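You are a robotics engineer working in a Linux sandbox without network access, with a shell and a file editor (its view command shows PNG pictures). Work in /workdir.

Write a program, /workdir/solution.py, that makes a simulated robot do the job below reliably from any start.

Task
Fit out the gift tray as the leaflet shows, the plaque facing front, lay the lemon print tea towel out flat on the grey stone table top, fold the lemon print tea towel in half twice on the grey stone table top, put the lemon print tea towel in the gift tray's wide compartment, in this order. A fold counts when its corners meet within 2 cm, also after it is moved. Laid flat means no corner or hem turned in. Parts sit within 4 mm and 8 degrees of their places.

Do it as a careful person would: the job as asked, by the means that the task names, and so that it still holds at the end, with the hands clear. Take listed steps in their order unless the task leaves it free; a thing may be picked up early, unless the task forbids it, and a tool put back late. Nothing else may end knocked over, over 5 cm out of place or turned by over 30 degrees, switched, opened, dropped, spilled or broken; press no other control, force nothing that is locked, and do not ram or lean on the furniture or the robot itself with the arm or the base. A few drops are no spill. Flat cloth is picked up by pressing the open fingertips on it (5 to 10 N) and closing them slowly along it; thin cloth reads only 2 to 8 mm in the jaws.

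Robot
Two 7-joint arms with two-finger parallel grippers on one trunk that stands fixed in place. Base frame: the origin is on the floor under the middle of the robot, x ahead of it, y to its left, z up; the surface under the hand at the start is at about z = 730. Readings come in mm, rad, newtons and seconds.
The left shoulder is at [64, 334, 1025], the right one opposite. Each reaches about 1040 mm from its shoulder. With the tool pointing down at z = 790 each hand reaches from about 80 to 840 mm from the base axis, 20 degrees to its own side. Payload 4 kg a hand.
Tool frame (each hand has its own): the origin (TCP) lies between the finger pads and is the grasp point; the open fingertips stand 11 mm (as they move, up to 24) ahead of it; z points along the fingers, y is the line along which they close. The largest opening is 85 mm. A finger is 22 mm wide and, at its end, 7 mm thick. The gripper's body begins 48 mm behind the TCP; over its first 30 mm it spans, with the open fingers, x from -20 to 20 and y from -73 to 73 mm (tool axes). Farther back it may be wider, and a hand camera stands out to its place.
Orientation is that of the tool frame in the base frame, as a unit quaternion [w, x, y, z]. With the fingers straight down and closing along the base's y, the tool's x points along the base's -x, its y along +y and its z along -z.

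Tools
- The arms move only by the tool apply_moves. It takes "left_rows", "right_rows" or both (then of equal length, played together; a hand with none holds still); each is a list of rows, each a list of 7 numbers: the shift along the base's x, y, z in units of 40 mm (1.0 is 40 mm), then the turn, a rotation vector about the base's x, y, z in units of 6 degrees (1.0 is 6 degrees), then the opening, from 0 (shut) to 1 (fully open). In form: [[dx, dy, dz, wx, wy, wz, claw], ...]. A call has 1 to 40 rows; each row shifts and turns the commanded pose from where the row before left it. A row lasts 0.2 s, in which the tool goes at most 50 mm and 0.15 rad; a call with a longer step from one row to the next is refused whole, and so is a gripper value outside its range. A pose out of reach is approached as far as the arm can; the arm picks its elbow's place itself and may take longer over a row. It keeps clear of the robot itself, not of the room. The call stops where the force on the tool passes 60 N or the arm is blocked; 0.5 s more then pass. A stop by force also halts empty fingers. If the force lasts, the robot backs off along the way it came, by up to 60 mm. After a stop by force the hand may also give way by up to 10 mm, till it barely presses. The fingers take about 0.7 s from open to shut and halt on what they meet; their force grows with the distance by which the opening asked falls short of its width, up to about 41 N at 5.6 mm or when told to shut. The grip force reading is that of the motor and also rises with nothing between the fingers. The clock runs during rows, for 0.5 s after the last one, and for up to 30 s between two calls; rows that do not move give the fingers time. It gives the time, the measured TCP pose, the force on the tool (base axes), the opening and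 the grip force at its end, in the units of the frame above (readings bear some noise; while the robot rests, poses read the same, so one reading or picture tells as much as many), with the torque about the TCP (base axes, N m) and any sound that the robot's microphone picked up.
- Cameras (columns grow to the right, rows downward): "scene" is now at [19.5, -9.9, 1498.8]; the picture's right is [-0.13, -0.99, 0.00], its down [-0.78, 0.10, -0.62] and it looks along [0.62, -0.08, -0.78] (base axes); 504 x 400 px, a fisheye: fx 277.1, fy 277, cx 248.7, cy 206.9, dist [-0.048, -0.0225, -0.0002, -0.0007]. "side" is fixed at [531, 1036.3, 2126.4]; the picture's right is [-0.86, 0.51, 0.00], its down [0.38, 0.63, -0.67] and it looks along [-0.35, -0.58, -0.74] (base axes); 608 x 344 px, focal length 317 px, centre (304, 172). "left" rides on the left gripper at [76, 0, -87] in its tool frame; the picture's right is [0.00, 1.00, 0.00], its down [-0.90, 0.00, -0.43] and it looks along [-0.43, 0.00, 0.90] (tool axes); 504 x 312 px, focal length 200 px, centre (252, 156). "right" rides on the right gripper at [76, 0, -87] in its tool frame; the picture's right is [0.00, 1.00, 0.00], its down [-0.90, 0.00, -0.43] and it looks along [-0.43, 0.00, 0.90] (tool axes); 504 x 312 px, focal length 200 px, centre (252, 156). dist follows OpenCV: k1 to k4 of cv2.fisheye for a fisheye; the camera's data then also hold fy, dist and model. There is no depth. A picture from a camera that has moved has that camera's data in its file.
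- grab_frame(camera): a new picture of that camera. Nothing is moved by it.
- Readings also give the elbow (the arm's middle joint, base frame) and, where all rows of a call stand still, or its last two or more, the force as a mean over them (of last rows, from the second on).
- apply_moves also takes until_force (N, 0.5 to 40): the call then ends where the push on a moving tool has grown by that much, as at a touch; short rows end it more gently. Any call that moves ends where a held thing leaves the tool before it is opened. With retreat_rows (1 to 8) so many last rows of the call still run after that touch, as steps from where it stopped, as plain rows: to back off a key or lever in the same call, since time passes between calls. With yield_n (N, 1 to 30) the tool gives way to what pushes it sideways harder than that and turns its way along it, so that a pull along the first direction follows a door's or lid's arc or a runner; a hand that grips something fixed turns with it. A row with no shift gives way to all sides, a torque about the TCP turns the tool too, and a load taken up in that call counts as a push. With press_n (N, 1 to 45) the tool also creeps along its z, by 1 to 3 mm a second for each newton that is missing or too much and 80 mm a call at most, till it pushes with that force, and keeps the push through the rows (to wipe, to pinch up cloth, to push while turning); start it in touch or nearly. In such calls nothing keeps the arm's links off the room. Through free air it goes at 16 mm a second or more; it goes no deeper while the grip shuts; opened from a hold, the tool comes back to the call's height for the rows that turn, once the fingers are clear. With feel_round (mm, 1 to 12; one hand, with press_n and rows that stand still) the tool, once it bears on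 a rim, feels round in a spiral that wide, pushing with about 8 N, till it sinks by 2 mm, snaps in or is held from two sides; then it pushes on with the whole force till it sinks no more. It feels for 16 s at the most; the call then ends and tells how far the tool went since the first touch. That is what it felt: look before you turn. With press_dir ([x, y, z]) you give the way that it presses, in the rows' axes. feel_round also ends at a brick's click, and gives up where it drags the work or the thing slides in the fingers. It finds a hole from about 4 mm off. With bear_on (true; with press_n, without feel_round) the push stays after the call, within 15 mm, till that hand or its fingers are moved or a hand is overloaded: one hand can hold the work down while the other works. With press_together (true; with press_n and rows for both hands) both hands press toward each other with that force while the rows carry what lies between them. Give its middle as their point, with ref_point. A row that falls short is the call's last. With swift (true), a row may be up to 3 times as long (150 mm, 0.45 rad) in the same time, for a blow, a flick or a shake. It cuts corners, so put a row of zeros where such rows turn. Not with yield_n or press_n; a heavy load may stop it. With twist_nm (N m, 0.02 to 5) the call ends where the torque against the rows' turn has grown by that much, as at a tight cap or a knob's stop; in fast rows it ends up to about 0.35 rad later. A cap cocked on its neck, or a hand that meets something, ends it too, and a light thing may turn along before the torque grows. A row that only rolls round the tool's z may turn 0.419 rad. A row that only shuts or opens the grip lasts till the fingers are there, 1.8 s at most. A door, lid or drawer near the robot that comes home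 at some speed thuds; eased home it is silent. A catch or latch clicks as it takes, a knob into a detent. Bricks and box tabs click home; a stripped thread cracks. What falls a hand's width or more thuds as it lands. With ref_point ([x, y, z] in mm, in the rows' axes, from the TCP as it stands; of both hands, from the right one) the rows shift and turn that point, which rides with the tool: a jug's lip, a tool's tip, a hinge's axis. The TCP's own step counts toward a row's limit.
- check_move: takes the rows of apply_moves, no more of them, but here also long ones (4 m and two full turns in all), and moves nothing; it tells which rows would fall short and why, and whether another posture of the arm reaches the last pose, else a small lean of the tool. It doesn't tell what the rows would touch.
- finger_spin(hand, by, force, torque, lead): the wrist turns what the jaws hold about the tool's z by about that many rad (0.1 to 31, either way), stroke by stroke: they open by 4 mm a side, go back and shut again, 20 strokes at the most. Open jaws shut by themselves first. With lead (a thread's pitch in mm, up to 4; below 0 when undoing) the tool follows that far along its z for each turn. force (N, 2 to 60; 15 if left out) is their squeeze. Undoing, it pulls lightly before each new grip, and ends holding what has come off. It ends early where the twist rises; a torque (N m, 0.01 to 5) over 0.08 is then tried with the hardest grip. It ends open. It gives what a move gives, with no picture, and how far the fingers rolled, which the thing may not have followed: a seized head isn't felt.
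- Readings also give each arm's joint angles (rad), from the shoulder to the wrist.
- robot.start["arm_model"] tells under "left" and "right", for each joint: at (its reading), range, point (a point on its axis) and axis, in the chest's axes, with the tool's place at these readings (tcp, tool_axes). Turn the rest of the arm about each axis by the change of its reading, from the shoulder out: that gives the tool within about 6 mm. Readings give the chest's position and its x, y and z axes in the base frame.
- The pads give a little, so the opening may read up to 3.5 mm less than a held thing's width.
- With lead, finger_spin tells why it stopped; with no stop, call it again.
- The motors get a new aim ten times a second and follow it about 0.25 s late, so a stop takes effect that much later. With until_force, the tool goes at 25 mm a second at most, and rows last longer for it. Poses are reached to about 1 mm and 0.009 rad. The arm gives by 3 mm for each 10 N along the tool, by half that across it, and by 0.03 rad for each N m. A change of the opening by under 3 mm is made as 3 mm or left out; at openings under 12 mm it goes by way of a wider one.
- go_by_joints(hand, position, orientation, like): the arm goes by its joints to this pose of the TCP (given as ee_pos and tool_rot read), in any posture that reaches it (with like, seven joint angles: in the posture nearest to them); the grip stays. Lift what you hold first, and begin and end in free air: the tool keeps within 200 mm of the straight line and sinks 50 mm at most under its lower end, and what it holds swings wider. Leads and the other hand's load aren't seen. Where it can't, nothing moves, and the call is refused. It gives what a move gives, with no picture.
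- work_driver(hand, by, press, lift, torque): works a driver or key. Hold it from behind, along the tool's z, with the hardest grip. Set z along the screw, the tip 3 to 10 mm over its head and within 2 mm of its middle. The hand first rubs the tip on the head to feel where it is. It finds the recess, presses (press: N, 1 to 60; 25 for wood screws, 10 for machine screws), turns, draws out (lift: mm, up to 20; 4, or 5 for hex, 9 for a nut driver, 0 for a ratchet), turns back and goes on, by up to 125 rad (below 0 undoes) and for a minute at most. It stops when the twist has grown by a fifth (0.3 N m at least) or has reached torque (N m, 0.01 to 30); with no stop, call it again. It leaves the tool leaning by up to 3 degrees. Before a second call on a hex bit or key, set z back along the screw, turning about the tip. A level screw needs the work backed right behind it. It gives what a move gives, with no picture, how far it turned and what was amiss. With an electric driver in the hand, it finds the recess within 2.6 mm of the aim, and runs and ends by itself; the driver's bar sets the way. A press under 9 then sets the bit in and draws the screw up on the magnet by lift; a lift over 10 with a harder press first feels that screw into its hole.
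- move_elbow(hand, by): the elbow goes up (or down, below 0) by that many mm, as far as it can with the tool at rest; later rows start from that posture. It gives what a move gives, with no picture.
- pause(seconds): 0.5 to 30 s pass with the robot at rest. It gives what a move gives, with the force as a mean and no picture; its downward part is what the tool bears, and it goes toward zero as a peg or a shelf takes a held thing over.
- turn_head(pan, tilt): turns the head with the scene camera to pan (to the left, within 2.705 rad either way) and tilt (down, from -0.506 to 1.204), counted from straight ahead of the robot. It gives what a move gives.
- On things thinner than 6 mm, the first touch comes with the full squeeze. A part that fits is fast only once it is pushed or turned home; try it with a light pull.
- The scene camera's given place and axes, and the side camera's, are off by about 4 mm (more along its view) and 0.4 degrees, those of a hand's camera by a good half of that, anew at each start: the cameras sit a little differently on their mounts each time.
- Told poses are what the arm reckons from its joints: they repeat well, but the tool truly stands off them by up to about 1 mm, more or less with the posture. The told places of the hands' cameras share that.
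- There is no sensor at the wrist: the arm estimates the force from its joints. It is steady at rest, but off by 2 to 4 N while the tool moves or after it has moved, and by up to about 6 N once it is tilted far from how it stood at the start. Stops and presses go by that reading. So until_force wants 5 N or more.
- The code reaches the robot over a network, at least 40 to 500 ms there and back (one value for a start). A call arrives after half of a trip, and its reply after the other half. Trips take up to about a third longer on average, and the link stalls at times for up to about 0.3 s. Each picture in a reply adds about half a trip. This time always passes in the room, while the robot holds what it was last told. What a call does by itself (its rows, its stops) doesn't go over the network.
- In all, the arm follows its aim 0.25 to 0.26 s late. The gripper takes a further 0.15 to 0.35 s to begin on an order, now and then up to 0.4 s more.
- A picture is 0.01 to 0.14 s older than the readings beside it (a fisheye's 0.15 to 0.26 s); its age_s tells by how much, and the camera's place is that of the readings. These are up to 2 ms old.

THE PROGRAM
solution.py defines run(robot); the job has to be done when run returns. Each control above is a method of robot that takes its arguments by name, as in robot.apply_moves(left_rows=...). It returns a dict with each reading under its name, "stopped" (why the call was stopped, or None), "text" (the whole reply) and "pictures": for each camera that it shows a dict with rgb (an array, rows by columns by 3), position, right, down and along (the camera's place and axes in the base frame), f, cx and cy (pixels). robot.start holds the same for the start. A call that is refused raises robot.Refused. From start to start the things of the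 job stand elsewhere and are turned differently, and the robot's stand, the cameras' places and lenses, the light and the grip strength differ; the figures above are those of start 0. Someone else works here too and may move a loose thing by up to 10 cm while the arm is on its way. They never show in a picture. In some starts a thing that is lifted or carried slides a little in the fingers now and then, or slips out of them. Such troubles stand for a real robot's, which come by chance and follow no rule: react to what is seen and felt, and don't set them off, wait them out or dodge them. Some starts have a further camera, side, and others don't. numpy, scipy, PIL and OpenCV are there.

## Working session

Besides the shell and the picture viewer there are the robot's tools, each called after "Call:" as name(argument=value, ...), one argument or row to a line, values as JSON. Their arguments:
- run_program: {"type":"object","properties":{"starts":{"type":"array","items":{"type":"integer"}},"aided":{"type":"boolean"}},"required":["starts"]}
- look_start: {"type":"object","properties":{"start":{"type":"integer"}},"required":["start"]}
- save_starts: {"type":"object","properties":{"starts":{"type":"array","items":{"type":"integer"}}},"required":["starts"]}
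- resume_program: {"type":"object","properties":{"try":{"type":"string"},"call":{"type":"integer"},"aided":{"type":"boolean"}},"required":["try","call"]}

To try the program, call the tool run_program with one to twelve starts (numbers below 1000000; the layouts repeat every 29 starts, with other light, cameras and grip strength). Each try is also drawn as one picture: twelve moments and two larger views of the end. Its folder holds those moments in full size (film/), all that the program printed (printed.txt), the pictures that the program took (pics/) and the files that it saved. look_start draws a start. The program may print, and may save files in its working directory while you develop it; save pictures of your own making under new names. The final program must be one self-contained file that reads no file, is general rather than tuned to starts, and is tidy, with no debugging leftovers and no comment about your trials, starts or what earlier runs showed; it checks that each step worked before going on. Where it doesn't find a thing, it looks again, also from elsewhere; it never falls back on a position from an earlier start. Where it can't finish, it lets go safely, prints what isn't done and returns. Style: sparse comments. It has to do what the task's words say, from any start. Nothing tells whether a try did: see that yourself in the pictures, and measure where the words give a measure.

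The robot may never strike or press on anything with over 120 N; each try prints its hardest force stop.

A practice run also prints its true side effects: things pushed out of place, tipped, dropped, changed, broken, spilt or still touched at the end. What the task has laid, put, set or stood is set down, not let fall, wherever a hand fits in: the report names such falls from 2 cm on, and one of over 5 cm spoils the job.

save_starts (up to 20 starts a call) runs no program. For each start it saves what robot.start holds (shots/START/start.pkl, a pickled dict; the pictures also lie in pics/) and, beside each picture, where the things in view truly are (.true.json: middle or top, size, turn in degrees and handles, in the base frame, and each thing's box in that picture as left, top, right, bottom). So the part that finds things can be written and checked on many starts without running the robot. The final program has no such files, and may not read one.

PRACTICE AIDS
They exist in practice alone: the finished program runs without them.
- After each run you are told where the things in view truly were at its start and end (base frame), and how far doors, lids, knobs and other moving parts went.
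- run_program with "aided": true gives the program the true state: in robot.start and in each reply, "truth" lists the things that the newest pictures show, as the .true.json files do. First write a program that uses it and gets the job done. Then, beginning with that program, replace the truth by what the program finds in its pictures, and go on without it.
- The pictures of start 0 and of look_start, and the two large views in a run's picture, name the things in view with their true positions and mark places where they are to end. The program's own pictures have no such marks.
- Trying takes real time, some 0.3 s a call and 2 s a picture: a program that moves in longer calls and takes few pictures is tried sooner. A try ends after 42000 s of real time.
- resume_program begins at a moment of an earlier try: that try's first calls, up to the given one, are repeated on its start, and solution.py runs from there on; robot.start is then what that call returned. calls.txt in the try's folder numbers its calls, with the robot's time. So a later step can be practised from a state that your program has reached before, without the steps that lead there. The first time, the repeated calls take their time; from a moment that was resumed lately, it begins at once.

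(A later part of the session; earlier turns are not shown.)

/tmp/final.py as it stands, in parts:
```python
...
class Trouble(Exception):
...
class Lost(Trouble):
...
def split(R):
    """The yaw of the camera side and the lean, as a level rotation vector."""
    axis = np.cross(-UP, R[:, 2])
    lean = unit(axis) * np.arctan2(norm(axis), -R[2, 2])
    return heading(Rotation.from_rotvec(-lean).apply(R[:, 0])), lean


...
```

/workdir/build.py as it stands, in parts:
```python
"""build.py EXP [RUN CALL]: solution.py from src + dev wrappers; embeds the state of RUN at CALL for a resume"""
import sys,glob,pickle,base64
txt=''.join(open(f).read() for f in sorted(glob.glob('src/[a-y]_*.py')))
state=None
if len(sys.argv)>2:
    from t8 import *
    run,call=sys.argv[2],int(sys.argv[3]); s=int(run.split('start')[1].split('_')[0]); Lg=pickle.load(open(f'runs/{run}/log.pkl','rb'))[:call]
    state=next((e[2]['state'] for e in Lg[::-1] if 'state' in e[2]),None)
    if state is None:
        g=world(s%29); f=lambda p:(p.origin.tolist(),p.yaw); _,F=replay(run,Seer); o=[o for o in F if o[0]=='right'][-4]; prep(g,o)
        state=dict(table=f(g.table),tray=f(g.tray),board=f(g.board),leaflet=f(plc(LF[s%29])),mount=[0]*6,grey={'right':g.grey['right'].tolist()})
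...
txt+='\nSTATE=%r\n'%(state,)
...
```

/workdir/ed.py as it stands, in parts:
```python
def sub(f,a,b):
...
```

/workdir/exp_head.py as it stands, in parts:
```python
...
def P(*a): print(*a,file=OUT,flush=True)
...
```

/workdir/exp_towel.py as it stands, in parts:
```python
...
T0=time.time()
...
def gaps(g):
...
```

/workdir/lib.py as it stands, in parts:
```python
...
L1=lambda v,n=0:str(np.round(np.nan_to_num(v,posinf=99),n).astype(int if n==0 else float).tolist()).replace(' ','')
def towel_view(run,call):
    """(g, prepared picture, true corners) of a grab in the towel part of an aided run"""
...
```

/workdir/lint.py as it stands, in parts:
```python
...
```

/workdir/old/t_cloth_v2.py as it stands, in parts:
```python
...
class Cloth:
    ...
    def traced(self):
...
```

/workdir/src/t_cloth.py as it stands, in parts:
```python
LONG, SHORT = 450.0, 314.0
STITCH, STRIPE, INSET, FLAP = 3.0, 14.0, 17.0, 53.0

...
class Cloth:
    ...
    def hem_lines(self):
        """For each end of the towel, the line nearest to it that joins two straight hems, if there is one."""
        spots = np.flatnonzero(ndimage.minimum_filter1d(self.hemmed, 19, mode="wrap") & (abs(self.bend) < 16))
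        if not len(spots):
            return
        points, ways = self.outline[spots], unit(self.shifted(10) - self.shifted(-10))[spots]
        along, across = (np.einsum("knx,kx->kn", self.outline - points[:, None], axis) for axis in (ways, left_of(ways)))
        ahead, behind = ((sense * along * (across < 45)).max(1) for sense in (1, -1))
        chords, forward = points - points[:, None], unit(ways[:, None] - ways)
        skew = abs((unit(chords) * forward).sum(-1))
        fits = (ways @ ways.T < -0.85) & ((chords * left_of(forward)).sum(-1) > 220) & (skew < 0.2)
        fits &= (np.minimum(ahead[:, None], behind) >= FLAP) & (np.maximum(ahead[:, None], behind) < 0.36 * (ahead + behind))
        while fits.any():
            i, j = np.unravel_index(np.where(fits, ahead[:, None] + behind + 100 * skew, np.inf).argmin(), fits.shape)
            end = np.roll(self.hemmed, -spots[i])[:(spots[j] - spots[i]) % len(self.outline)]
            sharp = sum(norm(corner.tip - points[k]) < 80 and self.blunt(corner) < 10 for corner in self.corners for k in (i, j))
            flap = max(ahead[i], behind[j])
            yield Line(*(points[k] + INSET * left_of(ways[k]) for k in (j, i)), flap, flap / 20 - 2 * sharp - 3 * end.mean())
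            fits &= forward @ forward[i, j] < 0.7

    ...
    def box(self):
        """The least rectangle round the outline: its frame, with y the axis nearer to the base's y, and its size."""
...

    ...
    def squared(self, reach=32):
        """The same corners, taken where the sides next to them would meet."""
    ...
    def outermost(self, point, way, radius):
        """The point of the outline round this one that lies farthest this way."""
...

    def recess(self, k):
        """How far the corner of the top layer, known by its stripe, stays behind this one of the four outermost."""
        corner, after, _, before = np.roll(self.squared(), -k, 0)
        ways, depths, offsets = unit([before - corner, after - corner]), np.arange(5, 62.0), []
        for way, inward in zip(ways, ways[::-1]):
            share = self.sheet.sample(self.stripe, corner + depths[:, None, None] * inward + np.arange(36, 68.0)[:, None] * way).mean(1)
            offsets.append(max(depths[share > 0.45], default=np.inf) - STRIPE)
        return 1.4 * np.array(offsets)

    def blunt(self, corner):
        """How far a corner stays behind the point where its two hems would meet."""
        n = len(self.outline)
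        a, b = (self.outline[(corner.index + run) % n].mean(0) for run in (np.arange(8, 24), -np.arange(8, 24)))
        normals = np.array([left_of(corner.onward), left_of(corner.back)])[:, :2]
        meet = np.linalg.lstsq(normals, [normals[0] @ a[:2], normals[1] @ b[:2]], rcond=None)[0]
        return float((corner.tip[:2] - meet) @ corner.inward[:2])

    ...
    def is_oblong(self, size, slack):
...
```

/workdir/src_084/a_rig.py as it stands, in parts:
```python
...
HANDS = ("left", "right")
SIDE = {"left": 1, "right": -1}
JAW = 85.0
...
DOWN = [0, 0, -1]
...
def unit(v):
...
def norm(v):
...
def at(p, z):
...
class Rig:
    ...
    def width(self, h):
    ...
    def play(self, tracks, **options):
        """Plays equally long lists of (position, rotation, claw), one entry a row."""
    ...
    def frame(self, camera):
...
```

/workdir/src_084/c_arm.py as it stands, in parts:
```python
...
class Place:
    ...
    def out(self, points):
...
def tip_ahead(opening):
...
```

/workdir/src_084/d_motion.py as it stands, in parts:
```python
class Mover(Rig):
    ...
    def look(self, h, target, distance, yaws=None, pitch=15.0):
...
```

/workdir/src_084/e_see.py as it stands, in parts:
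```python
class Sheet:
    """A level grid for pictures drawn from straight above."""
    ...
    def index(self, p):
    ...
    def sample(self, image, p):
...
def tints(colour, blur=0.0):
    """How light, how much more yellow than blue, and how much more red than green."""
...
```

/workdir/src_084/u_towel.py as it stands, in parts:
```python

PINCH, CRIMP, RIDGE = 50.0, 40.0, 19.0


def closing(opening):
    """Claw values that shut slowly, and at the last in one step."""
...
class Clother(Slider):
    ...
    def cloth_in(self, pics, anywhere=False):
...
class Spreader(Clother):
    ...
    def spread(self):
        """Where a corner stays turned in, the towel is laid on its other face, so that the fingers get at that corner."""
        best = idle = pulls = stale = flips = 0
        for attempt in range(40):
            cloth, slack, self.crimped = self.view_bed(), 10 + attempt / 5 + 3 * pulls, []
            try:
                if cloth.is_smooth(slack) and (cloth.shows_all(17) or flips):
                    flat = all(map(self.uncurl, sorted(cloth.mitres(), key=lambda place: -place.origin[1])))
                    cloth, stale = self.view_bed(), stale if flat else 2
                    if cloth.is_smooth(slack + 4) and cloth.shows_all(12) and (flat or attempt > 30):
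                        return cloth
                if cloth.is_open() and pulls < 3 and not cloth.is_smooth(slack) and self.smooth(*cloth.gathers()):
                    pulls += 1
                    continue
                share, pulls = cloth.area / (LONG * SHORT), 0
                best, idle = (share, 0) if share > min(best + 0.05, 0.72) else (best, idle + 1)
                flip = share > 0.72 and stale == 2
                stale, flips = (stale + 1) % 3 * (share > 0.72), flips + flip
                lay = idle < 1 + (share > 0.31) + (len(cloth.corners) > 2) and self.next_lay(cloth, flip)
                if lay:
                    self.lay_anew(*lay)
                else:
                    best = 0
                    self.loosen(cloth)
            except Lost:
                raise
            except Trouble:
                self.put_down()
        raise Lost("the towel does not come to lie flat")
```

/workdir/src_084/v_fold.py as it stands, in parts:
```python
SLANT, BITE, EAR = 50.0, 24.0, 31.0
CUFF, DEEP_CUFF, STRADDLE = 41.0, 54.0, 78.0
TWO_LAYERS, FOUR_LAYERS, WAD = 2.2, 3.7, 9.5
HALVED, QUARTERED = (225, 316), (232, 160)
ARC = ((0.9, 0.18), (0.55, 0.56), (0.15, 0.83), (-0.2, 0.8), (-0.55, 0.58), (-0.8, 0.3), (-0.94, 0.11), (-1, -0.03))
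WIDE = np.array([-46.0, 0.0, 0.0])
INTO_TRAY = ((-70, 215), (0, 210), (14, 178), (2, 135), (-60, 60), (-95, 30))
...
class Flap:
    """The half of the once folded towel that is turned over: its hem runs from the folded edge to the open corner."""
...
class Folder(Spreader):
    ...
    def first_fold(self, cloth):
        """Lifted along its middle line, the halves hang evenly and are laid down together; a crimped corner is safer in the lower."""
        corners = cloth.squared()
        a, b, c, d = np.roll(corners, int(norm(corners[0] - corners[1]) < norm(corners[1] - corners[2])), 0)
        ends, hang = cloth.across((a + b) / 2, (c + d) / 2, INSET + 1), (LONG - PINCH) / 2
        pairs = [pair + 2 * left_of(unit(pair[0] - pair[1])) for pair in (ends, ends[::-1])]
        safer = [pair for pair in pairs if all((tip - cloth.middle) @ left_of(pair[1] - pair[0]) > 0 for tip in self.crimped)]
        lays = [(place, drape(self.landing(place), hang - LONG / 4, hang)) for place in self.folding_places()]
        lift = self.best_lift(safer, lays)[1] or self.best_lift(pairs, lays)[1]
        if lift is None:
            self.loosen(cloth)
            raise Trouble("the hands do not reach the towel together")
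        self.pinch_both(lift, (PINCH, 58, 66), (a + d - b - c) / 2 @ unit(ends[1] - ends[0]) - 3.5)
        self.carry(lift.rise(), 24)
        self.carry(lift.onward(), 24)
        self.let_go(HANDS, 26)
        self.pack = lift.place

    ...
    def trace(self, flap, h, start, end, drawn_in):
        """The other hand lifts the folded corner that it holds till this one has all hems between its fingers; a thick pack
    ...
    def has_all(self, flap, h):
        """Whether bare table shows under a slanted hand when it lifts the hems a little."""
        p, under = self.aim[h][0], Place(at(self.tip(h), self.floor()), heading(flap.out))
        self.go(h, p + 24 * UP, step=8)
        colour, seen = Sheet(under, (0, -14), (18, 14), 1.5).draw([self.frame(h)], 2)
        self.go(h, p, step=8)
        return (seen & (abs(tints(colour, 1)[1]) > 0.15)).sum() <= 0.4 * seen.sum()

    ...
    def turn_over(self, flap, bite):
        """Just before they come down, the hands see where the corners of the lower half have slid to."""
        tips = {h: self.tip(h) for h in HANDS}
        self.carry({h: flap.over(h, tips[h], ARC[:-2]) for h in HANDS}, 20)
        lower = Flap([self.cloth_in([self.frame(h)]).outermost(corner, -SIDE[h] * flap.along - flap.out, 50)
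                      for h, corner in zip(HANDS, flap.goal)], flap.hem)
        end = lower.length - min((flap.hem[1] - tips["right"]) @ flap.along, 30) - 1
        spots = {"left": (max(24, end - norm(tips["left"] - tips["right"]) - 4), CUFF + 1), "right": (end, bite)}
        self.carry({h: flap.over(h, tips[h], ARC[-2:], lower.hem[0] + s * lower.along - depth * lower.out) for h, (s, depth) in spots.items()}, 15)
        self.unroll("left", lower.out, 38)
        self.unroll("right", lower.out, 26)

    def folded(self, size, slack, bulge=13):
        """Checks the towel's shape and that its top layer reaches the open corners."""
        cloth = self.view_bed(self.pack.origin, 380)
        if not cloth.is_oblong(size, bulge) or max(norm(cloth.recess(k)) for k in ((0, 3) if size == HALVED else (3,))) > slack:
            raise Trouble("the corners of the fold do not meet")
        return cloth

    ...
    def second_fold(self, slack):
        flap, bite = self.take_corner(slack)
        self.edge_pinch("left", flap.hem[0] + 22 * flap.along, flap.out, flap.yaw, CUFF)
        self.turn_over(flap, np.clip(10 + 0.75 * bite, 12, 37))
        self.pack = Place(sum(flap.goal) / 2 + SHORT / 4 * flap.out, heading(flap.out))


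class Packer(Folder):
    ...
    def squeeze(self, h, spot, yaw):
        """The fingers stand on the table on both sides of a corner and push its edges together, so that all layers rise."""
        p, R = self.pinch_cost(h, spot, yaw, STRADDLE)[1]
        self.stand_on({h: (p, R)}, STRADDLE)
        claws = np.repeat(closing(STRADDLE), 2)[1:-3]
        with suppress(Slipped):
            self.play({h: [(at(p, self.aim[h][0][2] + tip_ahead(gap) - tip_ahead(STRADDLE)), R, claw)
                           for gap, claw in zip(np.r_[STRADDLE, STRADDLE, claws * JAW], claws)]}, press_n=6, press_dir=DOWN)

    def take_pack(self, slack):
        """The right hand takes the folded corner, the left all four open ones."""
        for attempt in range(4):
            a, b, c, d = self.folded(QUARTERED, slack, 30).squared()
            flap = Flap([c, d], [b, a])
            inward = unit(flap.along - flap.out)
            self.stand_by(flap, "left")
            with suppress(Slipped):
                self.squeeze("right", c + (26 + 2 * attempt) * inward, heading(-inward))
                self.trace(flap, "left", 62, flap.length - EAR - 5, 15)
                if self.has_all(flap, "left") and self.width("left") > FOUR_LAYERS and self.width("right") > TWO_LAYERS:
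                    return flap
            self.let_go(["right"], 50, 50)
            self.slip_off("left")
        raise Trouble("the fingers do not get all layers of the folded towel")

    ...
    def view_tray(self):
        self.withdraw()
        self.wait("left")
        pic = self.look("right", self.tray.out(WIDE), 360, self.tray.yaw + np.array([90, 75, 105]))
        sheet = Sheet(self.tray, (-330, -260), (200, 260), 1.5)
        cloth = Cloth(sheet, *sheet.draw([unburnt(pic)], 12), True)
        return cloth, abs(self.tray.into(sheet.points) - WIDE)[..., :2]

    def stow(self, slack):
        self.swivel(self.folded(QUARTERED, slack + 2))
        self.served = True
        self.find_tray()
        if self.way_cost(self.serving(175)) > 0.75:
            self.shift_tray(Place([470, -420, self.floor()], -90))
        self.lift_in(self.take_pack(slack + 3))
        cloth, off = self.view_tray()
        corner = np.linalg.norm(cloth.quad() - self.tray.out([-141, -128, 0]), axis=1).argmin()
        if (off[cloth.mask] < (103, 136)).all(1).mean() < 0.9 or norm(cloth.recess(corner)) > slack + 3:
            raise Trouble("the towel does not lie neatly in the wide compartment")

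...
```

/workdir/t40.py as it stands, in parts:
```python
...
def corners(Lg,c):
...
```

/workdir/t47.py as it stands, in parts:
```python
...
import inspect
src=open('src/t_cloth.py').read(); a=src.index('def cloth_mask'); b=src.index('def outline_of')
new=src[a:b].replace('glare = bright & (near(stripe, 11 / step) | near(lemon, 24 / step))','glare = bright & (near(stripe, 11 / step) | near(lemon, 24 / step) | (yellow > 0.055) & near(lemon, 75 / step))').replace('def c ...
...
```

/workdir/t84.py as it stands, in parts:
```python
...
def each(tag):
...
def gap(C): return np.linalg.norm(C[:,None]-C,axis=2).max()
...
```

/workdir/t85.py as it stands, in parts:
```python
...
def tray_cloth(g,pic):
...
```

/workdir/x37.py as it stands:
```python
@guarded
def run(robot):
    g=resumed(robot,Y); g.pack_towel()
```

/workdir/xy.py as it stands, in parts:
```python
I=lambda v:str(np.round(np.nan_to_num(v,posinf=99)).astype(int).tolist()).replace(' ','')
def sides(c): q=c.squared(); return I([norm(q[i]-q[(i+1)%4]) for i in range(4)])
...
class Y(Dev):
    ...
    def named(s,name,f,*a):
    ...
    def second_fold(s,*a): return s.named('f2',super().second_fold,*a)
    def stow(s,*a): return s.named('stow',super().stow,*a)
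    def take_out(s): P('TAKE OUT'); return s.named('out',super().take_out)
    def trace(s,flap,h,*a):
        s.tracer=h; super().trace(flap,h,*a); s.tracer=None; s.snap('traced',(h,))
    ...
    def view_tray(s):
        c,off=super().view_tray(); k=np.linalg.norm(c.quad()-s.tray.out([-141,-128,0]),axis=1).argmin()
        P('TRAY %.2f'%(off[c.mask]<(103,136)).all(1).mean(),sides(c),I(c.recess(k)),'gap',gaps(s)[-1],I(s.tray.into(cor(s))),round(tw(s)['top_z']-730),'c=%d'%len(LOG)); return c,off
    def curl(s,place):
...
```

```bash
cd /workdir; grep -n "anywhere\|cloth_in(" src/*.py dev.py xy.py | cut -c1-150; grep -n "spheres" src/*.py; python3 - <<'E'
from ed import *
f='src/t_cloth.py'
sub(f,'3.0, 14.0, 17.0, 53.0','3.0, 13.0, 17.0, 53.0')
s=open(f).read(); i=s.index('    def recess'); j=s.index('    def blunt')
s=s[:i]+'''    def recess(self, k):
        """How far the corner of the top layer, known by the bend of its stripe, stays behind this one of the four outermost."""
        corner, after, _, before = np.roll(self.squared(), -k, 0)
        ways, grid = unit([before - corner, after - corner]), np.indices((125, 125)).reshape(2, -1).T - 10.0
        legs = np.array([[a + t * b for t in (-0.3, -0.15, 0, 0.15, 0.3)] for a, b in (ways, ways[::-1])])
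        points = corner + (grid @ ways)[:, None, None, None] + np.arange(0, 28, 3)[:, None] * legs[:, :, None]
        match = self.sheet.sample(self.stripe, points).mean(3).max(2).min(1)
        bends = grid[match > min(0.8, match.max() - 0.05)]
        return norm(bends[bends.sum(1) > bends.sum(1).max() - 2].mean(0) - STRIPE) if match.max() > 0.6 else np.inf

'''+s[j:]
open(f,'w').write(s)
sub(f,'< 0.36 * (ahead + behind))','< np.minimum(0.36 * (ahead + behind), 98))')
f='src/v_fold.py'
sub(f,'max(norm(cloth.recess(k)) for k in ((0, 3) if size == HALVED else (3,)))','max(map(cloth.recess, (0, 3) if size == HALVED else (3,)))')
sub(f,'pair + 2 * left_of','pair + 4 * left_of')
sub(f,'unit(ends[1] - ends[0]) - 3.5)','unit(ends[1] - ends[0]) + 0.5)')
sub(f,'''Sheet(under, (0, -14), (18, 14), 1.5)''','''Sheet(under, (2, -52), (22, 14), 1.5)''')
sub(f,'''        return (seen & (abs(tints(colour, 1)[1]) > 0.15)).sum() <= 0.4 * seen.sum()''','''        light, yellow, _ = tints(colour, 1)
        return (seen & (abs(yellow) > 0.15) & (light > 0.37)).sum() <= 0.15 * seen.sum()''')
sub(f,'CUFF + 1), "right"','CUFF - 5), "right"')
sub(f,'np.clip(10 + 0.75 * bite, 12, 37)','np.clip(bite - 6, 8, 34)')
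sub(f,'''        lower = Flap([self.cloth_in([self.frame(h)]).outermost(corner, -SIDE[h] * flap.along - flap.out, 50)
                      for h, corner in zip(HANDS, flap.goal)], flap.hem)
''','''        corners = dict(zip(HANDS, flap.goal))
        for h in HANDS:
            with suppress(Trouble):
                corners[h] = self.cloth_in([self.frame(h)], corners[h], 80).outermost(corners[h], -SIDE[h] * flap.along - flap.out, 50)
        lower = Flap([corners[h] for h in HANDS], flap.hem)
''')
s=open(f).read(); i=s.index('        claws = np.repeat(closing(STRADDLE)'); j=s.index('    def take_pack')
s=s[:i]+'''        opening = STRADDLE
        for attempt in range(3):
            claws, height = np.repeat(closing(opening), 2)[1:-3], self.aim[h][0][2] - tip_ahead(opening)
            with suppress(Slipped):
                return self.play({h: [(at(p, height + tip_ahead(gap)), R, claw) for gap, claw in zip(np.r_[opening, opening, claws * JAW], claws)]},
                                 press_n=6, press_dir=DOWN)
            opening = self.width(h)

'''+s[j:]
open(f,'w').write(s)
sub(f,'''                self.trace(flap, "left", 62, flap.length - EAR - 5, 15)
                if self.has_all(flap, "left") and self.width("left") > FOUR_LAYERS and self.width("right") > TWO_LAYERS:
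                    return flap
''','''                if self.width("right") > THREE_LAYERS:
                    self.trace(flap, "left", 62, flap.length - EAR - 5, 15)
                    if self.has_all(flap, "left") and self.width("left") > FOUR_LAYERS and self.width("right") > THREE_LAYERS:
                        return flap
''')
sub(f,'TWO_LAYERS, FOUR_LAYERS, WAD = 2.2, 3.7, 9.5','TWO_LAYERS, THREE_LAYERS, FOUR_LAYERS, WAD = 2.2, 3.0, 3.7, 9.5')
sub(f,'''WIDE = np.array([-46.0, 0.0, 0.0])''','''WIDE, NOOK = np.array([[-46.0, 0.0, 0.0], [-141.0, -128.0, 0.0]])''')
sub(f,'''self.look("right", self.tray.out(WIDE), 360,''','''self.look("right", self.tray.out(0.8 * NOOK), 340,''')
sub(f,'''self.tray.out([-141, -128, 0])''','''self.tray.out(NOOK)''')
sub(f,'''        if (off[cloth.mask] < (103, 136)).all(1).mean() < 0.9 or norm(cloth.recess(corner)) > slack + 3:
''','''        inside, spare = (off[cloth.mask] < (103, 136)).all(1).mean(), cloth.box()[1].min() - QUARTERED[1]
        if inside < 0.9 or max(cloth.recess(corner), 2 * spare) > slack + 3:
''')
sub(f,'self.folded(QUARTERED, slack + 2)','self.folded(QUARTERED, slack + 1)')
sub(f,'self.take_pack(slack + 3)','self.take_pack(slack + 2)')
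E
grep -h "traced" runs/08[24]_start*/out.txt runs/074_start*/out.txt | awk '{if ($3+0>0) printf "%s:%s/%s ", $3, $(NF-1), $NF}'; grep -n "def look" -A32 src/*.py | cut -d- -f3- | head -70; cat src/s_slide.py
```

```text
src/u_towel.py:62:    def cloth_in(self, pics, anywhere=False):
src/u_towel.py:64:        allowed = (self.room(sheet.points + 2 * UP) > 0) | (self.table.into(sheet.points)[..., 0] < 1) | anywhere
src/u_towel.py:73:                cloth = self.cloth_in(pics)
src/v_fold.py:149:        lower = Flap([self.cloth_in([self.frame(h)]).outermost(corner, -SIDE[h] * flap.along - flap.out, 50)
src/c_arm.py:54:def spheres(middles, radii):
src/c_arm.py:55:    """Signed distance to a set of spheres."""
src/e_see.py:49:    """The pixels that none of these spheres cover."""
14:4.8/4.8 11:4.9/3.6 13:4.8/6.8 17:4.6/5.3 60:4.1/2.0 15:5.2/4.4 19:4.5/4.5 72:6.0/2.3 9:4.8/4.4 19:4.4/4.1 29:4.5/3.6 14:4.4/4.4 14:4.3/4.3 13:5.3/3.9 30:4.1/3.1 13:4.4/3.0 src/d_motion.py:143:    def look(self, h, target, distance, yaws=None, pitch=15.0):
        p, R = self.view_pose(h, np.asarray(target, float), distance, yaws, pitch)
        self.travel(h, p, R, min(p[2], 880), None if h in self.load else JAW)
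        return self.frame(h)

    def park(self, h, wide=20):
        arm = self.arm[h]
        u, v, z = self.table.into(at(arm.shoulder + 420 * direction(wide if h == "left" else -wide), 1080))
        p = self.table.out([u, max(v, -440), z])
        self.travel(h, p, tool(arm.azimuth(p)), 880)


TIP = 23.0
BOARD_HANDLES = [((60, -98, BOARD_TOP + 2), 90, 56)]
TRAY_HANDLES = [((-146, 0, 18), 90, 30), ((0, 134, 18), 0, 30), ((0, -134, 18), 0, 30)]


def straight(start, goal, point):
    yield [Place(start.origin + t * (goal.origin - start.origin), start.yaw + t * wrap(goal.yaw - start.yaw))
           for t in np.linspace(0, 1, 5)]


def trailing(start, goal, point):
    """Courses on which a thing held at a point follows like a trailer, so that it hardly twists the jaws."""
    axle = -at(point, 0) * (115 / norm(point[:2])) ** 2
    need = goal.out(axle) - start.out(axle)
    for bulge, delay in product(((0, 0, 0), (-25, 15, 0), (0, 35, 0), (-35, 45, 0)), (0, 0.5, 1)):
        yaws = start.yaw + wrap(goal.yaw - start.yaw) * np.clip(np.linspace(0, 2, 13) - delay, 0, 1)
        ways = np.array([direction(yaw + heading(point)) for yaw in (yaws[1:] + yaws[:-1]) / 2])
        lengths = ways @ np.linalg.solve(ways.T @ ways + 0.5 * np.eye(3), need)
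        rest = need - lengths @ ways
        steps = lengths[:, None] * ways + unit(rest) * min(norm(rest), 15 + abs(lengths).sum() / 5) / len(ways)
        steps += np.diff(np.sin(np.linspace(0, np.pi, 13)))[:, None] * bulge
        yield [Place(p, yaw).inner(-axle) for p, yaw in zip(np.cumsum([start.out(axle), *steps], 0), yaws)]


def amiss(a, b):
    """How far two places differ; below 1 they count as the same."""
    return np.hypot(norm(a.origin - b.origin) / 28, wrap(a.yaw - b.yaw) / 13)


class Slider(Fitter):
    """Slides the empty board out of the way and the tray within reach of both hands, and both back again."""

    def course_cost(self, name, stops, goal):
        """Small for a short course to the goal that keeps the tray off the leaflet, the wall and what lies to its left."""
        rest = amiss(stops[-1], goal) / amiss(stops[0], goal)
        cost = 6 * rest + 20 * (rest > 0.9) + sum(norm(a.origin - b.origin) for a, b in zip(stops, stops[1:])) / 200
        if name == "tray":
            corners = np.array([stop.out(grid_of((-150, 0, 150), (-138, 0, 138), (3,))) for stop in stops + [goal]])
            reach = self.table.into(corners)[..., 1].max(1)
            cost += max(reach.max() - max(reach[0], reach[-1]) - 25, 0) / 8
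            for gaps in (self.room(corners, [thing]).min(1) for thing in ("room", "leaflet")):
                cost += max(min(gaps[0], gaps[-1], 15) - gaps.min(), 0) / 2
        return cost

    def slide(self, name, start, goal, handles, courses):
        """Slides a thing by a handle to the goal, or half of the way where that is easier; gives its new place."""
        options, others = [], set(self.solids) - {"room", "leaflet"}
        for (point, yaw, opening), share in product(handles, (1, 2)):
            for stops in (course[:len(course) // share + 1] for course in courses(start, goal, point)):
                base = self.course_cost(name, stops, goal)
                for side, pitch, h in product((0, 180), range(-40, 41, 10), HANDS):
                    R = tool(yaw + side, pitch)
                    way = [(stop.out(point + 11 * abs(R[2, 0]) * UP - TIP * R[:, 2]), stop.R @ R) for stop in stops]
                    cost = base + (pitch / 30) ** 2
                    if all(cost < option[0] for option in options):
                        cost += self.cost(h, *way[0], 50, (name,), (0, 80)) + self.cost(h, *way[-1], 50, others, (0, 80))
                        options.append((cost + max(self.cost(h, *pose, 10, others) for pose in way), h, way, stops[-1]))
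        cost, h, way, end = min(options, key=lambda option: option[0])
        if cost == np.inf:
            raise Trouble(f"the {name} cannot be reached")
        self.park(other(h), 30)
        self.travel(h, way[0][0] + 32 * UP, way[0][1], self.floor() + 130, opening)
        if not self.touch(h, way[0][0], 10):
            self.grip(h, 0)
        held = 3 < self.width(h) < 40
        with suppress(Slipped):
            if held:
                self.move({h: way[1:]}, step=18, swing=3)
        self.release(h)
        self.park(h, 30)
        return end if held else start

    def shift_board(self, goal):
        for attempt in range(8):
            self.set_board(self.board_in(self.gaze(self.board.origin)))
            if amiss(self.board, goal) < 1 + attempt / 12:
                return
            self.set_board(self.slide("board", self.board, goal, BOARD_HANDLES, straight))
        raise Trouble("the board does not slide to its place")

    def shift_tray(self, goal):
        for attempt in range(12):
            self.find_tray()
            for part in PARTS:
                self.note(part, self.seat(part))
            if amiss(self.tray, goal) < 1 + min(attempt, 5) / 8:
                return
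            self.set_tray(self.slide("tray", self.tray, goal, TRAY_HANDLES, trailing))
        raise Trouble("the tray does not slide to its place")
```

```bash
cd /workdir; python3 - <<'E'
from ed import *
f='src/u_towel.py'
sub(f,'def cloth_in(self, pics, anywhere=False):','def cloth_in(self, pics, around=0, radius=np.inf):')
sub(f,''' < 1) | anywhere
''',''' < 1)
        allowed &= np.linalg.norm(sheet.points - around, axis=-1) < radius
''')
sub(f,'PINCH, CRIMP, RIDGE = 50.0, 40.0, 19.0\n','PINCH, CRIMP, RIDGE = 50.0, 40.0, 19.0\nPATIENCE = 7200.0\n')
sub(f,'''        for attempt in range(40):
''','''        for attempt in range(40):
            if self.now["time"] > PATIENCE:
                raise Lost("it takes too long")
''')
f='src/v_fold.py'
sub(f,'2.2, 3.0, 3.7','2.2, 2.8, 3.7')
sub(f,'2 * spare) > slack + 3','2 * spare) > slack + 2')
s=open('src/c_arm.py').read(); i=s.index('def spheres'); j=s.index('\n\n\n',i)+3; print(s[i:j]); open('src/c_arm.py','w').write(s[:i]+s[j:])
sub('xy.py',"    def stow(s,*a): return s.named('stow',super().stow,*a)","""    def stow(s,*a):
        s.named('stow',super().stow,*a); P('GOOD t=%.0f r=%.0f'%(s.now['time'],time.time()-T0))
        if time.time()-T0<s.limit-700: raise Trouble('forced')""")
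sub('xy.py',"sides(c),I(c.recess(k)),'gap',gaps(s)[-1],I(s.tray","sides(c),I(c.box()[1]),I(c.recess(k)),'gap',gaps(s)[-1],I(s.tray")
E
cat src/[a-z]_*.py > /tmp/final.py; python3 lint.py; cat dev.py | tail -60; cat tw.sh; cat > t94.py <<'E'
from t85 import *
import time
for tag in ('FOLD2','TRAY'):
  R=[]
  for n,c,g,pics,C in each(tag):
    try: cl,k=(g.cloth_in(pics),3) if tag=='FOLD2' else tray_cloth(g,pics[-1])
    except Trouble: continue
    t=time.time(); R.append((gap(C),min(99,cl.recess(k)))); t=time.time()-t
  print(' '.join('%.0f:%.0f'%r for r in sorted(R)),t)
E
python3 t94.py
```

```text
def spheres(middles, radii):
    """Signed distance to a set of spheres."""
    return lambda points: (np.linalg.norm(points[..., None, :] - middles, axis=-1) - radii).min(-1)



undefined attrs set()
undefined names {'product', 'np', 'cv2', 'least_squares', 'ndimage', 'minimize', 'trouble', 'Rotation', 'suppress'}
unused set() set()
from lib import *
class Fake:
    def __init__(s,st): s.start=st
def world(s):
    t=truth(s); g=Mover(Fake(start(s)))
    T=t['grey stone table top']; yaw=T['yaw']-90
    g.table=Place(at(T['top'],730)-390*direction(yaw),yaw)
    g.solids['room']=[box(g.table,(-2000,-1500,-800),(2000,-590,2000))]
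    for n,k in (('wooden gift tray','tray'),('cup board','board'),('gift tray leaflet','leaflet')):
        if n not in t: print(s,"no",k); g.solids[k]=[box(g.table,(3000,0,0),(3001,1,1))]; continue
        o=t[n]; sz=np.array(o['size']); pl=Place(at(o['centre'],730),o['yaw'])
        g.solids[k]=[box(pl,(-sz[0]/2,-sz[1]/2,-50),(sz[0]/2,sz[1]/2,sz[2]))]
    return g,t
def quat(R):
    x,y,z,w=Rotation.from_matrix(R).as_quat(); return [w,x,y,z]
def replay(run,cls=None):
    """yields (g, camera, prepared pic, file) for the pictures of a logged run"""
    import re
    s=int(run.split('start')[1].rstrip('/'))%29
    g0,t=world(s); g=(cls or Seer)(Fake(start(s))); g.table=g0.table; g.solids=g0.solids
    L=pickle.load(open(run+'/log.pkl','rb'))
    fs=sorted(f for f in glob.glob(run+'/pics/*.png') if '/000_' not in f)
    k=0
    for name,a,r,_ in L:
        g.now.update(r)
        if name=='grab_frame':
            f=fs[k]; k+=1
            yield g,a['camera'],g.prepared(a['camera'],loadpic(f)),f
def u8(c): return np.clip(c*150,0,255).astype(np.uint8)[::-1,::-1,::-1].copy()
def show_cloth(c,crop=True,extra=()):
    im=np.clip(c.colour*150,0,255).astype(np.uint8)[...,::-1].copy(); im[~c.seen]//=3
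    e=cv2.morphologyEx(c.mask.astype(np.uint8),cv2.MORPH_GRADIENT,np.ones((2,2)))>0; im[e]=(255,0,255)
    ix=lambda p:np.round(c.sheet.index(p)[...,::-1]).astype(np.int32)
    for k,h in enumerate(c.hems):
        cv2.polylines(im,[ix(h.line)],False,[(0,0,255),(0,255,0),(255,255,0),(0,160,255),(255,255,255)][min(k,4)],1)
        p,d=along_line(h.line,h.length/2); cv2.line(im,tuple(map(int,ix(p))),tuple(map(int,ix(p+left_of(d)*min(h.side,1.5)*20))),(0,0,0),1)
    for n in c.corners: cv2.circle(im,tuple(map(int,ix(n.tip))),5,(0,0,255),1)
    for p in extra: cv2.drawMarker(im,tuple(map(int,ix(np.array(p)))),(0,0,0),cv2.MARKER_TILTED_CROSS,8)
    if crop:
        w=crop if crop is not True else 300; m=ix(c.middle); im=cv2.getRectSubPix(im,(w,w),(float(m[0]),float(m[1])))
    return im[::-1,::-1].copy()
# tw.sh RUN [starts]: towel part of the logs, compact
r=$1; shift
for d in $( [ $# -gt 0 ] && for s in $@; do echo runs/${r}_start$s; done || ls -d runs/${r}_start* ); do echo -n "== ${d##*start} "; sed -n "/^${FROM:-TOWEL}/,\$p" $d/out.txt | sed '/^S[0-9]/s/\[\[.*\]\]//; s/ c=.* r=[0-9]*//; s/ 8[45]\.[0-9] 8[45]\.[0-9]//; s/^\(S[0-9]*\)r a=/\1 /; s/\(hem=[0-9.]*\|n=[0-3]\) [01]\.[0-9]*$/\1/; s/ hem=1.00//; s/ cost [-0-9.]*//; s/ left / /; s/ swing [-0-9]*//; s/\/[0-9]*//g; s/, /,/g; s/lay flap /f/; s/ span / /; s/ yaw / /; s/\.0\([],]\)/\1/g; s/put_down \(Trouble\|Slipped\): \(the\|a\)/PD/' | cut -c1-150 | grep -v '^  !\|^TOWEL\|stretched\|^   pinch\|^   carried\|^  File\|^    [a-z~^ ]' | tr '\n' '|' | sed 's/  */ /g'; echo; done
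6:9 7:10 9:8 9:7 10:7 10:6 10:5 10:9 11:12 11:4 11:4 11:9 11:4 11:12 12:10 12:11 12:15 12:14 12:11 12:10 12:10 13:11 13:10 13:13 13:11 13:15 13:15 13:11 13:15 15:17 15:15 15:12 16:14 16:15 16:14 16:13 17:14 18:12 19:12 19:13 20:23 22:18 22:19 23:18 24:16 25:17 25:27 25:20 27:17 28:24 28:15 29:23 29:25 29:12 29:9 29:11 29:11 30:13 31:15 32:24 32:31 32:16 36:24 36:33 37:35 38:34 44:41 45:32 52:16 84:65 85:62 85:65 87:4 88:7 125:5 129:5 0.08391571044921875
11:12 11:8 12:7 12:13 13:14 13:11 13:11 14:13 14:16 15:11 15:13 24:11 27:21 27:23 30:9 34:18 35:29 35:30 45:99 48:13 54:25 81:14 204:7 413:99 416:40 0.08407402038574219
```

```bash
cd /workdir; cat > t94.py <<'E'
from t85 import *
for tag in ('FOLD2','TRAY','FOLD1'):
  R=[]
  for n,c,g,pics,C in each(tag):
    if tag=='FOLD1' and n[:3]<'074': continue
    try: cl,k=(g.cloth_in(pics),3) if tag!='TRAY' else tray_cloth(g,pics[-1])
    except Trouble: continue
    G=gap(C) if tag!='FOLD1' else np.sort(np.linalg.norm(C[:,None]-C,axis=2),1)[:,1].max()
    if cl.recess(k)<18: R.append((G,'' if cl.is_oblong(QUARTERED if tag!='FOLD1' else HALVED,13) or tag=='TRAY' else 'x',(cl.stripe&(cl.depth>42)).sum()*2.25))
  print(' '.join('%.0f%s:%.0f'%r for r in sorted(R)))
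E
python3 t94.py
```

```text
6:0 7:0 9:0 9:0 10x:112 10:0 10:0 10:0 11:0 11:0 11:0 11:0 11:0 11:0 12:0 12:0 12:0 12:0 12:0 12:0 12:0 13:0 13:0 13:0 13:0 13:0 13:0 13:0 13:0 15:0 15:0 15:9 16:0 16:0 16:0 16:108 17:0 18:0 19:7 19:7 22:0 24:230 25:0 27x:0 28:0 29:0 29:0 29:0 29:0 30:0 31:76 32:0 52x:0 87x:1100 88x:920 125:734 129x:1496
11:0 11:0 12:0 12:0 13:0 13:0 13:0 14:0 14:0 15:0 15:0 24:0 30:0 34:0 48:0 81:0 204:0
6:0 6:0 7:0 7:0 7:0 7x:0 8:0 8:0 8:0 9:0 11:0 11:0 11:0 11:0 11:0 12:0 12:0 12:0 12:0 12:0 12:0 13:0 13:0 14x:0 14:0 15:0 18:0 18:0 20:0 22:0 26:0 27:0 28:0 28:0 30:0 32:0 33:0 34:0 37:0 42:0
```

```bash
cd /workdir; grep -c "astray" src/t_cloth.py; python3 - <<'E'
from ed import *
f='src/t_cloth.py'
if 'astray' not in open(f).read():
    sub(f,'np.indices((125, 125))','np.indices((80, 80))')
    sub(f,'''        return norm(bends[bends.sum(1) > bends.sum(1).max() - 2].mean(0) - STRIPE) if match.max() > 0.6 else np.inf
''','''        astray = match.max() < 0.6 or (self.stripe & (self.depth > 42)).sum() > 200 / self.sheet.step ** 2
        return np.inf if astray else norm(bends[bends.sum(1) > bends.sum(1).max() - 2].mean(0) - STRIPE)
''')
E
cat src/[a-z]_*.py > /tmp/final.py; python3 lint.py; (./ex.sh x37.py "0" 074_start181 397 && timeout 400 python3 fk2.py) 2>&1 | tail -12 | cut -c1-200; cat > t95.py <<'E'
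from t87 import *
# the restricted look at the lower corners, on logged second folds
for f in sorted(glob.glob('runs/084_start*/out.txt')):
    run=f.split('/')[1]; T=open(f).read()
    if 'unroll' not in T: continue
    L=pickle.load(open(f'runs/{run}/log.pkl','rb'))
    for m in re.finditer(r'FOLD1 .*c=(\d+)\n.*traced.*\nS\d+l a=[\d.]+ n=\d.* c=(\d+).*\n *unroll c=(\d+)',T):
        c0,c,u=map(int,m.groups()); g,pic,C=towel_view(run,c); a,b,cc,d=g.cloth_in([pic]).squared(); al=unit(d-cc); out=unit(b-cc); r=[]
        for h,q in (('left',cc),('right',d)):
            k=max(i+1 for i in range(u-1) if L[i][0]=='grab_frame' and L[i][1]['camera']==h); g2,p2,C2=towel_view(run,k); w=-SIDE[h]*al-out
            old=g2.cloth_in([p2]).outermost(q,w,50)
            try: new=g2.cloth_in([p2],q,80).outermost(q,w,50); r+=[L1((old-q)[:2]),L1((new-q)[:2])]
            except Trouble: r+=[L1((old-q)[:2]),'X']
        print(run[-3:],*r,'true',L1((C2[np.argsort(np.linalg.norm(C2-d,axis=1))[:2]]-d)[:,:2]))
E
python3 t95.py
```

```text
0
undefined attrs set()
undefined names {'suppress', 'np', 'minimize', 'trouble', 'product', 'cv2', 'least_squares', 'ndimage', 'Rotation'}
unused set() set()
  File "/workdir/solution.py", line 2798, in stow
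    s.named('stow',super().stow,*a); P('GOOD t=%.0f r=%.0f'%(s.now['time'],time.time()-T0))
    ~~~~~~~^^^^^^^^^^^^^^^^^^^^^^^^
  File "/workdir/solution.py", line 2792, in named
    try: return f(*a)
                ~^^^^
  File "/workdir/solution.py", line 2601, in stow
    self.lift_in(self.take_pack(slack + 2))
                 ~~~~~~~~~~~~~~^^^^^^^^^^^
  File "/workdir/solution.py", line 2567, in take_pack
    raise Trouble("the fingers do not get all layers of the folded towel")
<run_path>.Trouble: the fingers do not get all layers of the folded towel
217 [0,0] X [12,7] [11,6] true [[8,9],[12,7]]
218 [-2,-10] [-2,-10] [9,-1] [9,0] true [[5,0],[11,-4]]
219 [2,-10] [2,-10] [9,1] [10,3] true [[9,2],[14,5]]
221 [5,-10] [5,-10] [7,-7] [6,-7] true [[8,-2],[9,-6]]
222 [4,-8] [2,-7] [-2,0] [-2,1] true [[0,2],[1,4]]
222 [-8,-8] [-8,-8] [1,2] [2,3] true [[0,3],[14,3]]
224 [-3,-14] [-2,-15] [5,-3] [7,-1] true [[4,0],[6,0]]
225 [6,-6] [6,-6] [7,-4] [6,-5] true [[4,0],[9,-7]]
226 [-8,-12] [-7,-12] [0,0] [5,6] true [[3,8],[8,7]]
227 [-16,-7] [-16,-7] [1,0] [0,-1] true [[3,-6],[3,1]]
227 [-3,2] [-4,2] [9,3] [10,4] true [[10,6],[13,6]]
228 [0,0] [-5,-23] [0,0] [18,-10] true [[15,-7],[22,0]]
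```

```bash
cd /workdir; rm -rf src_085; cp -r src src_085; cat xy.py x31.py > x_.py && python3 build.py x_.py; python3 -c "import ast;ast.parse(open('solution.py').read())"; tail -15 solution.py
```

```text
    def has_all(s,flap,h):
        r=super().has_all(flap,h); P('   has_all',r,s.width(h),'c=%d'%(len(LOG)-1)); return r
@guarded
def run(robot):
    g=Y(robot)
    try:
        g.fit_out(); P('TOWEL'); g.clear_bed(); g.towel=1
    except Trouble as e:
        P('TOWEL'); P('TRAY FAILED',e,'c=%d'%len(LOG)); return
    try: g.pack_towel(); P('STOWED c=%d r=%.0f'%(len(LOG),time.time()-T0))
    except (Trouble,Late) as e:
        P('FAILED',repr(e)); return
    try: g.tidy(); P('DONE c=%d r=%.0f'%(len(LOG),time.time()-T0))
    except Trouble as e: P('TIDY FAILED',e)
    g.gaze(g.tray.origin); P('END gap',gaps(g)[-1],I(plc(thing(g,'wooden gift')).into(cor(g))))
```

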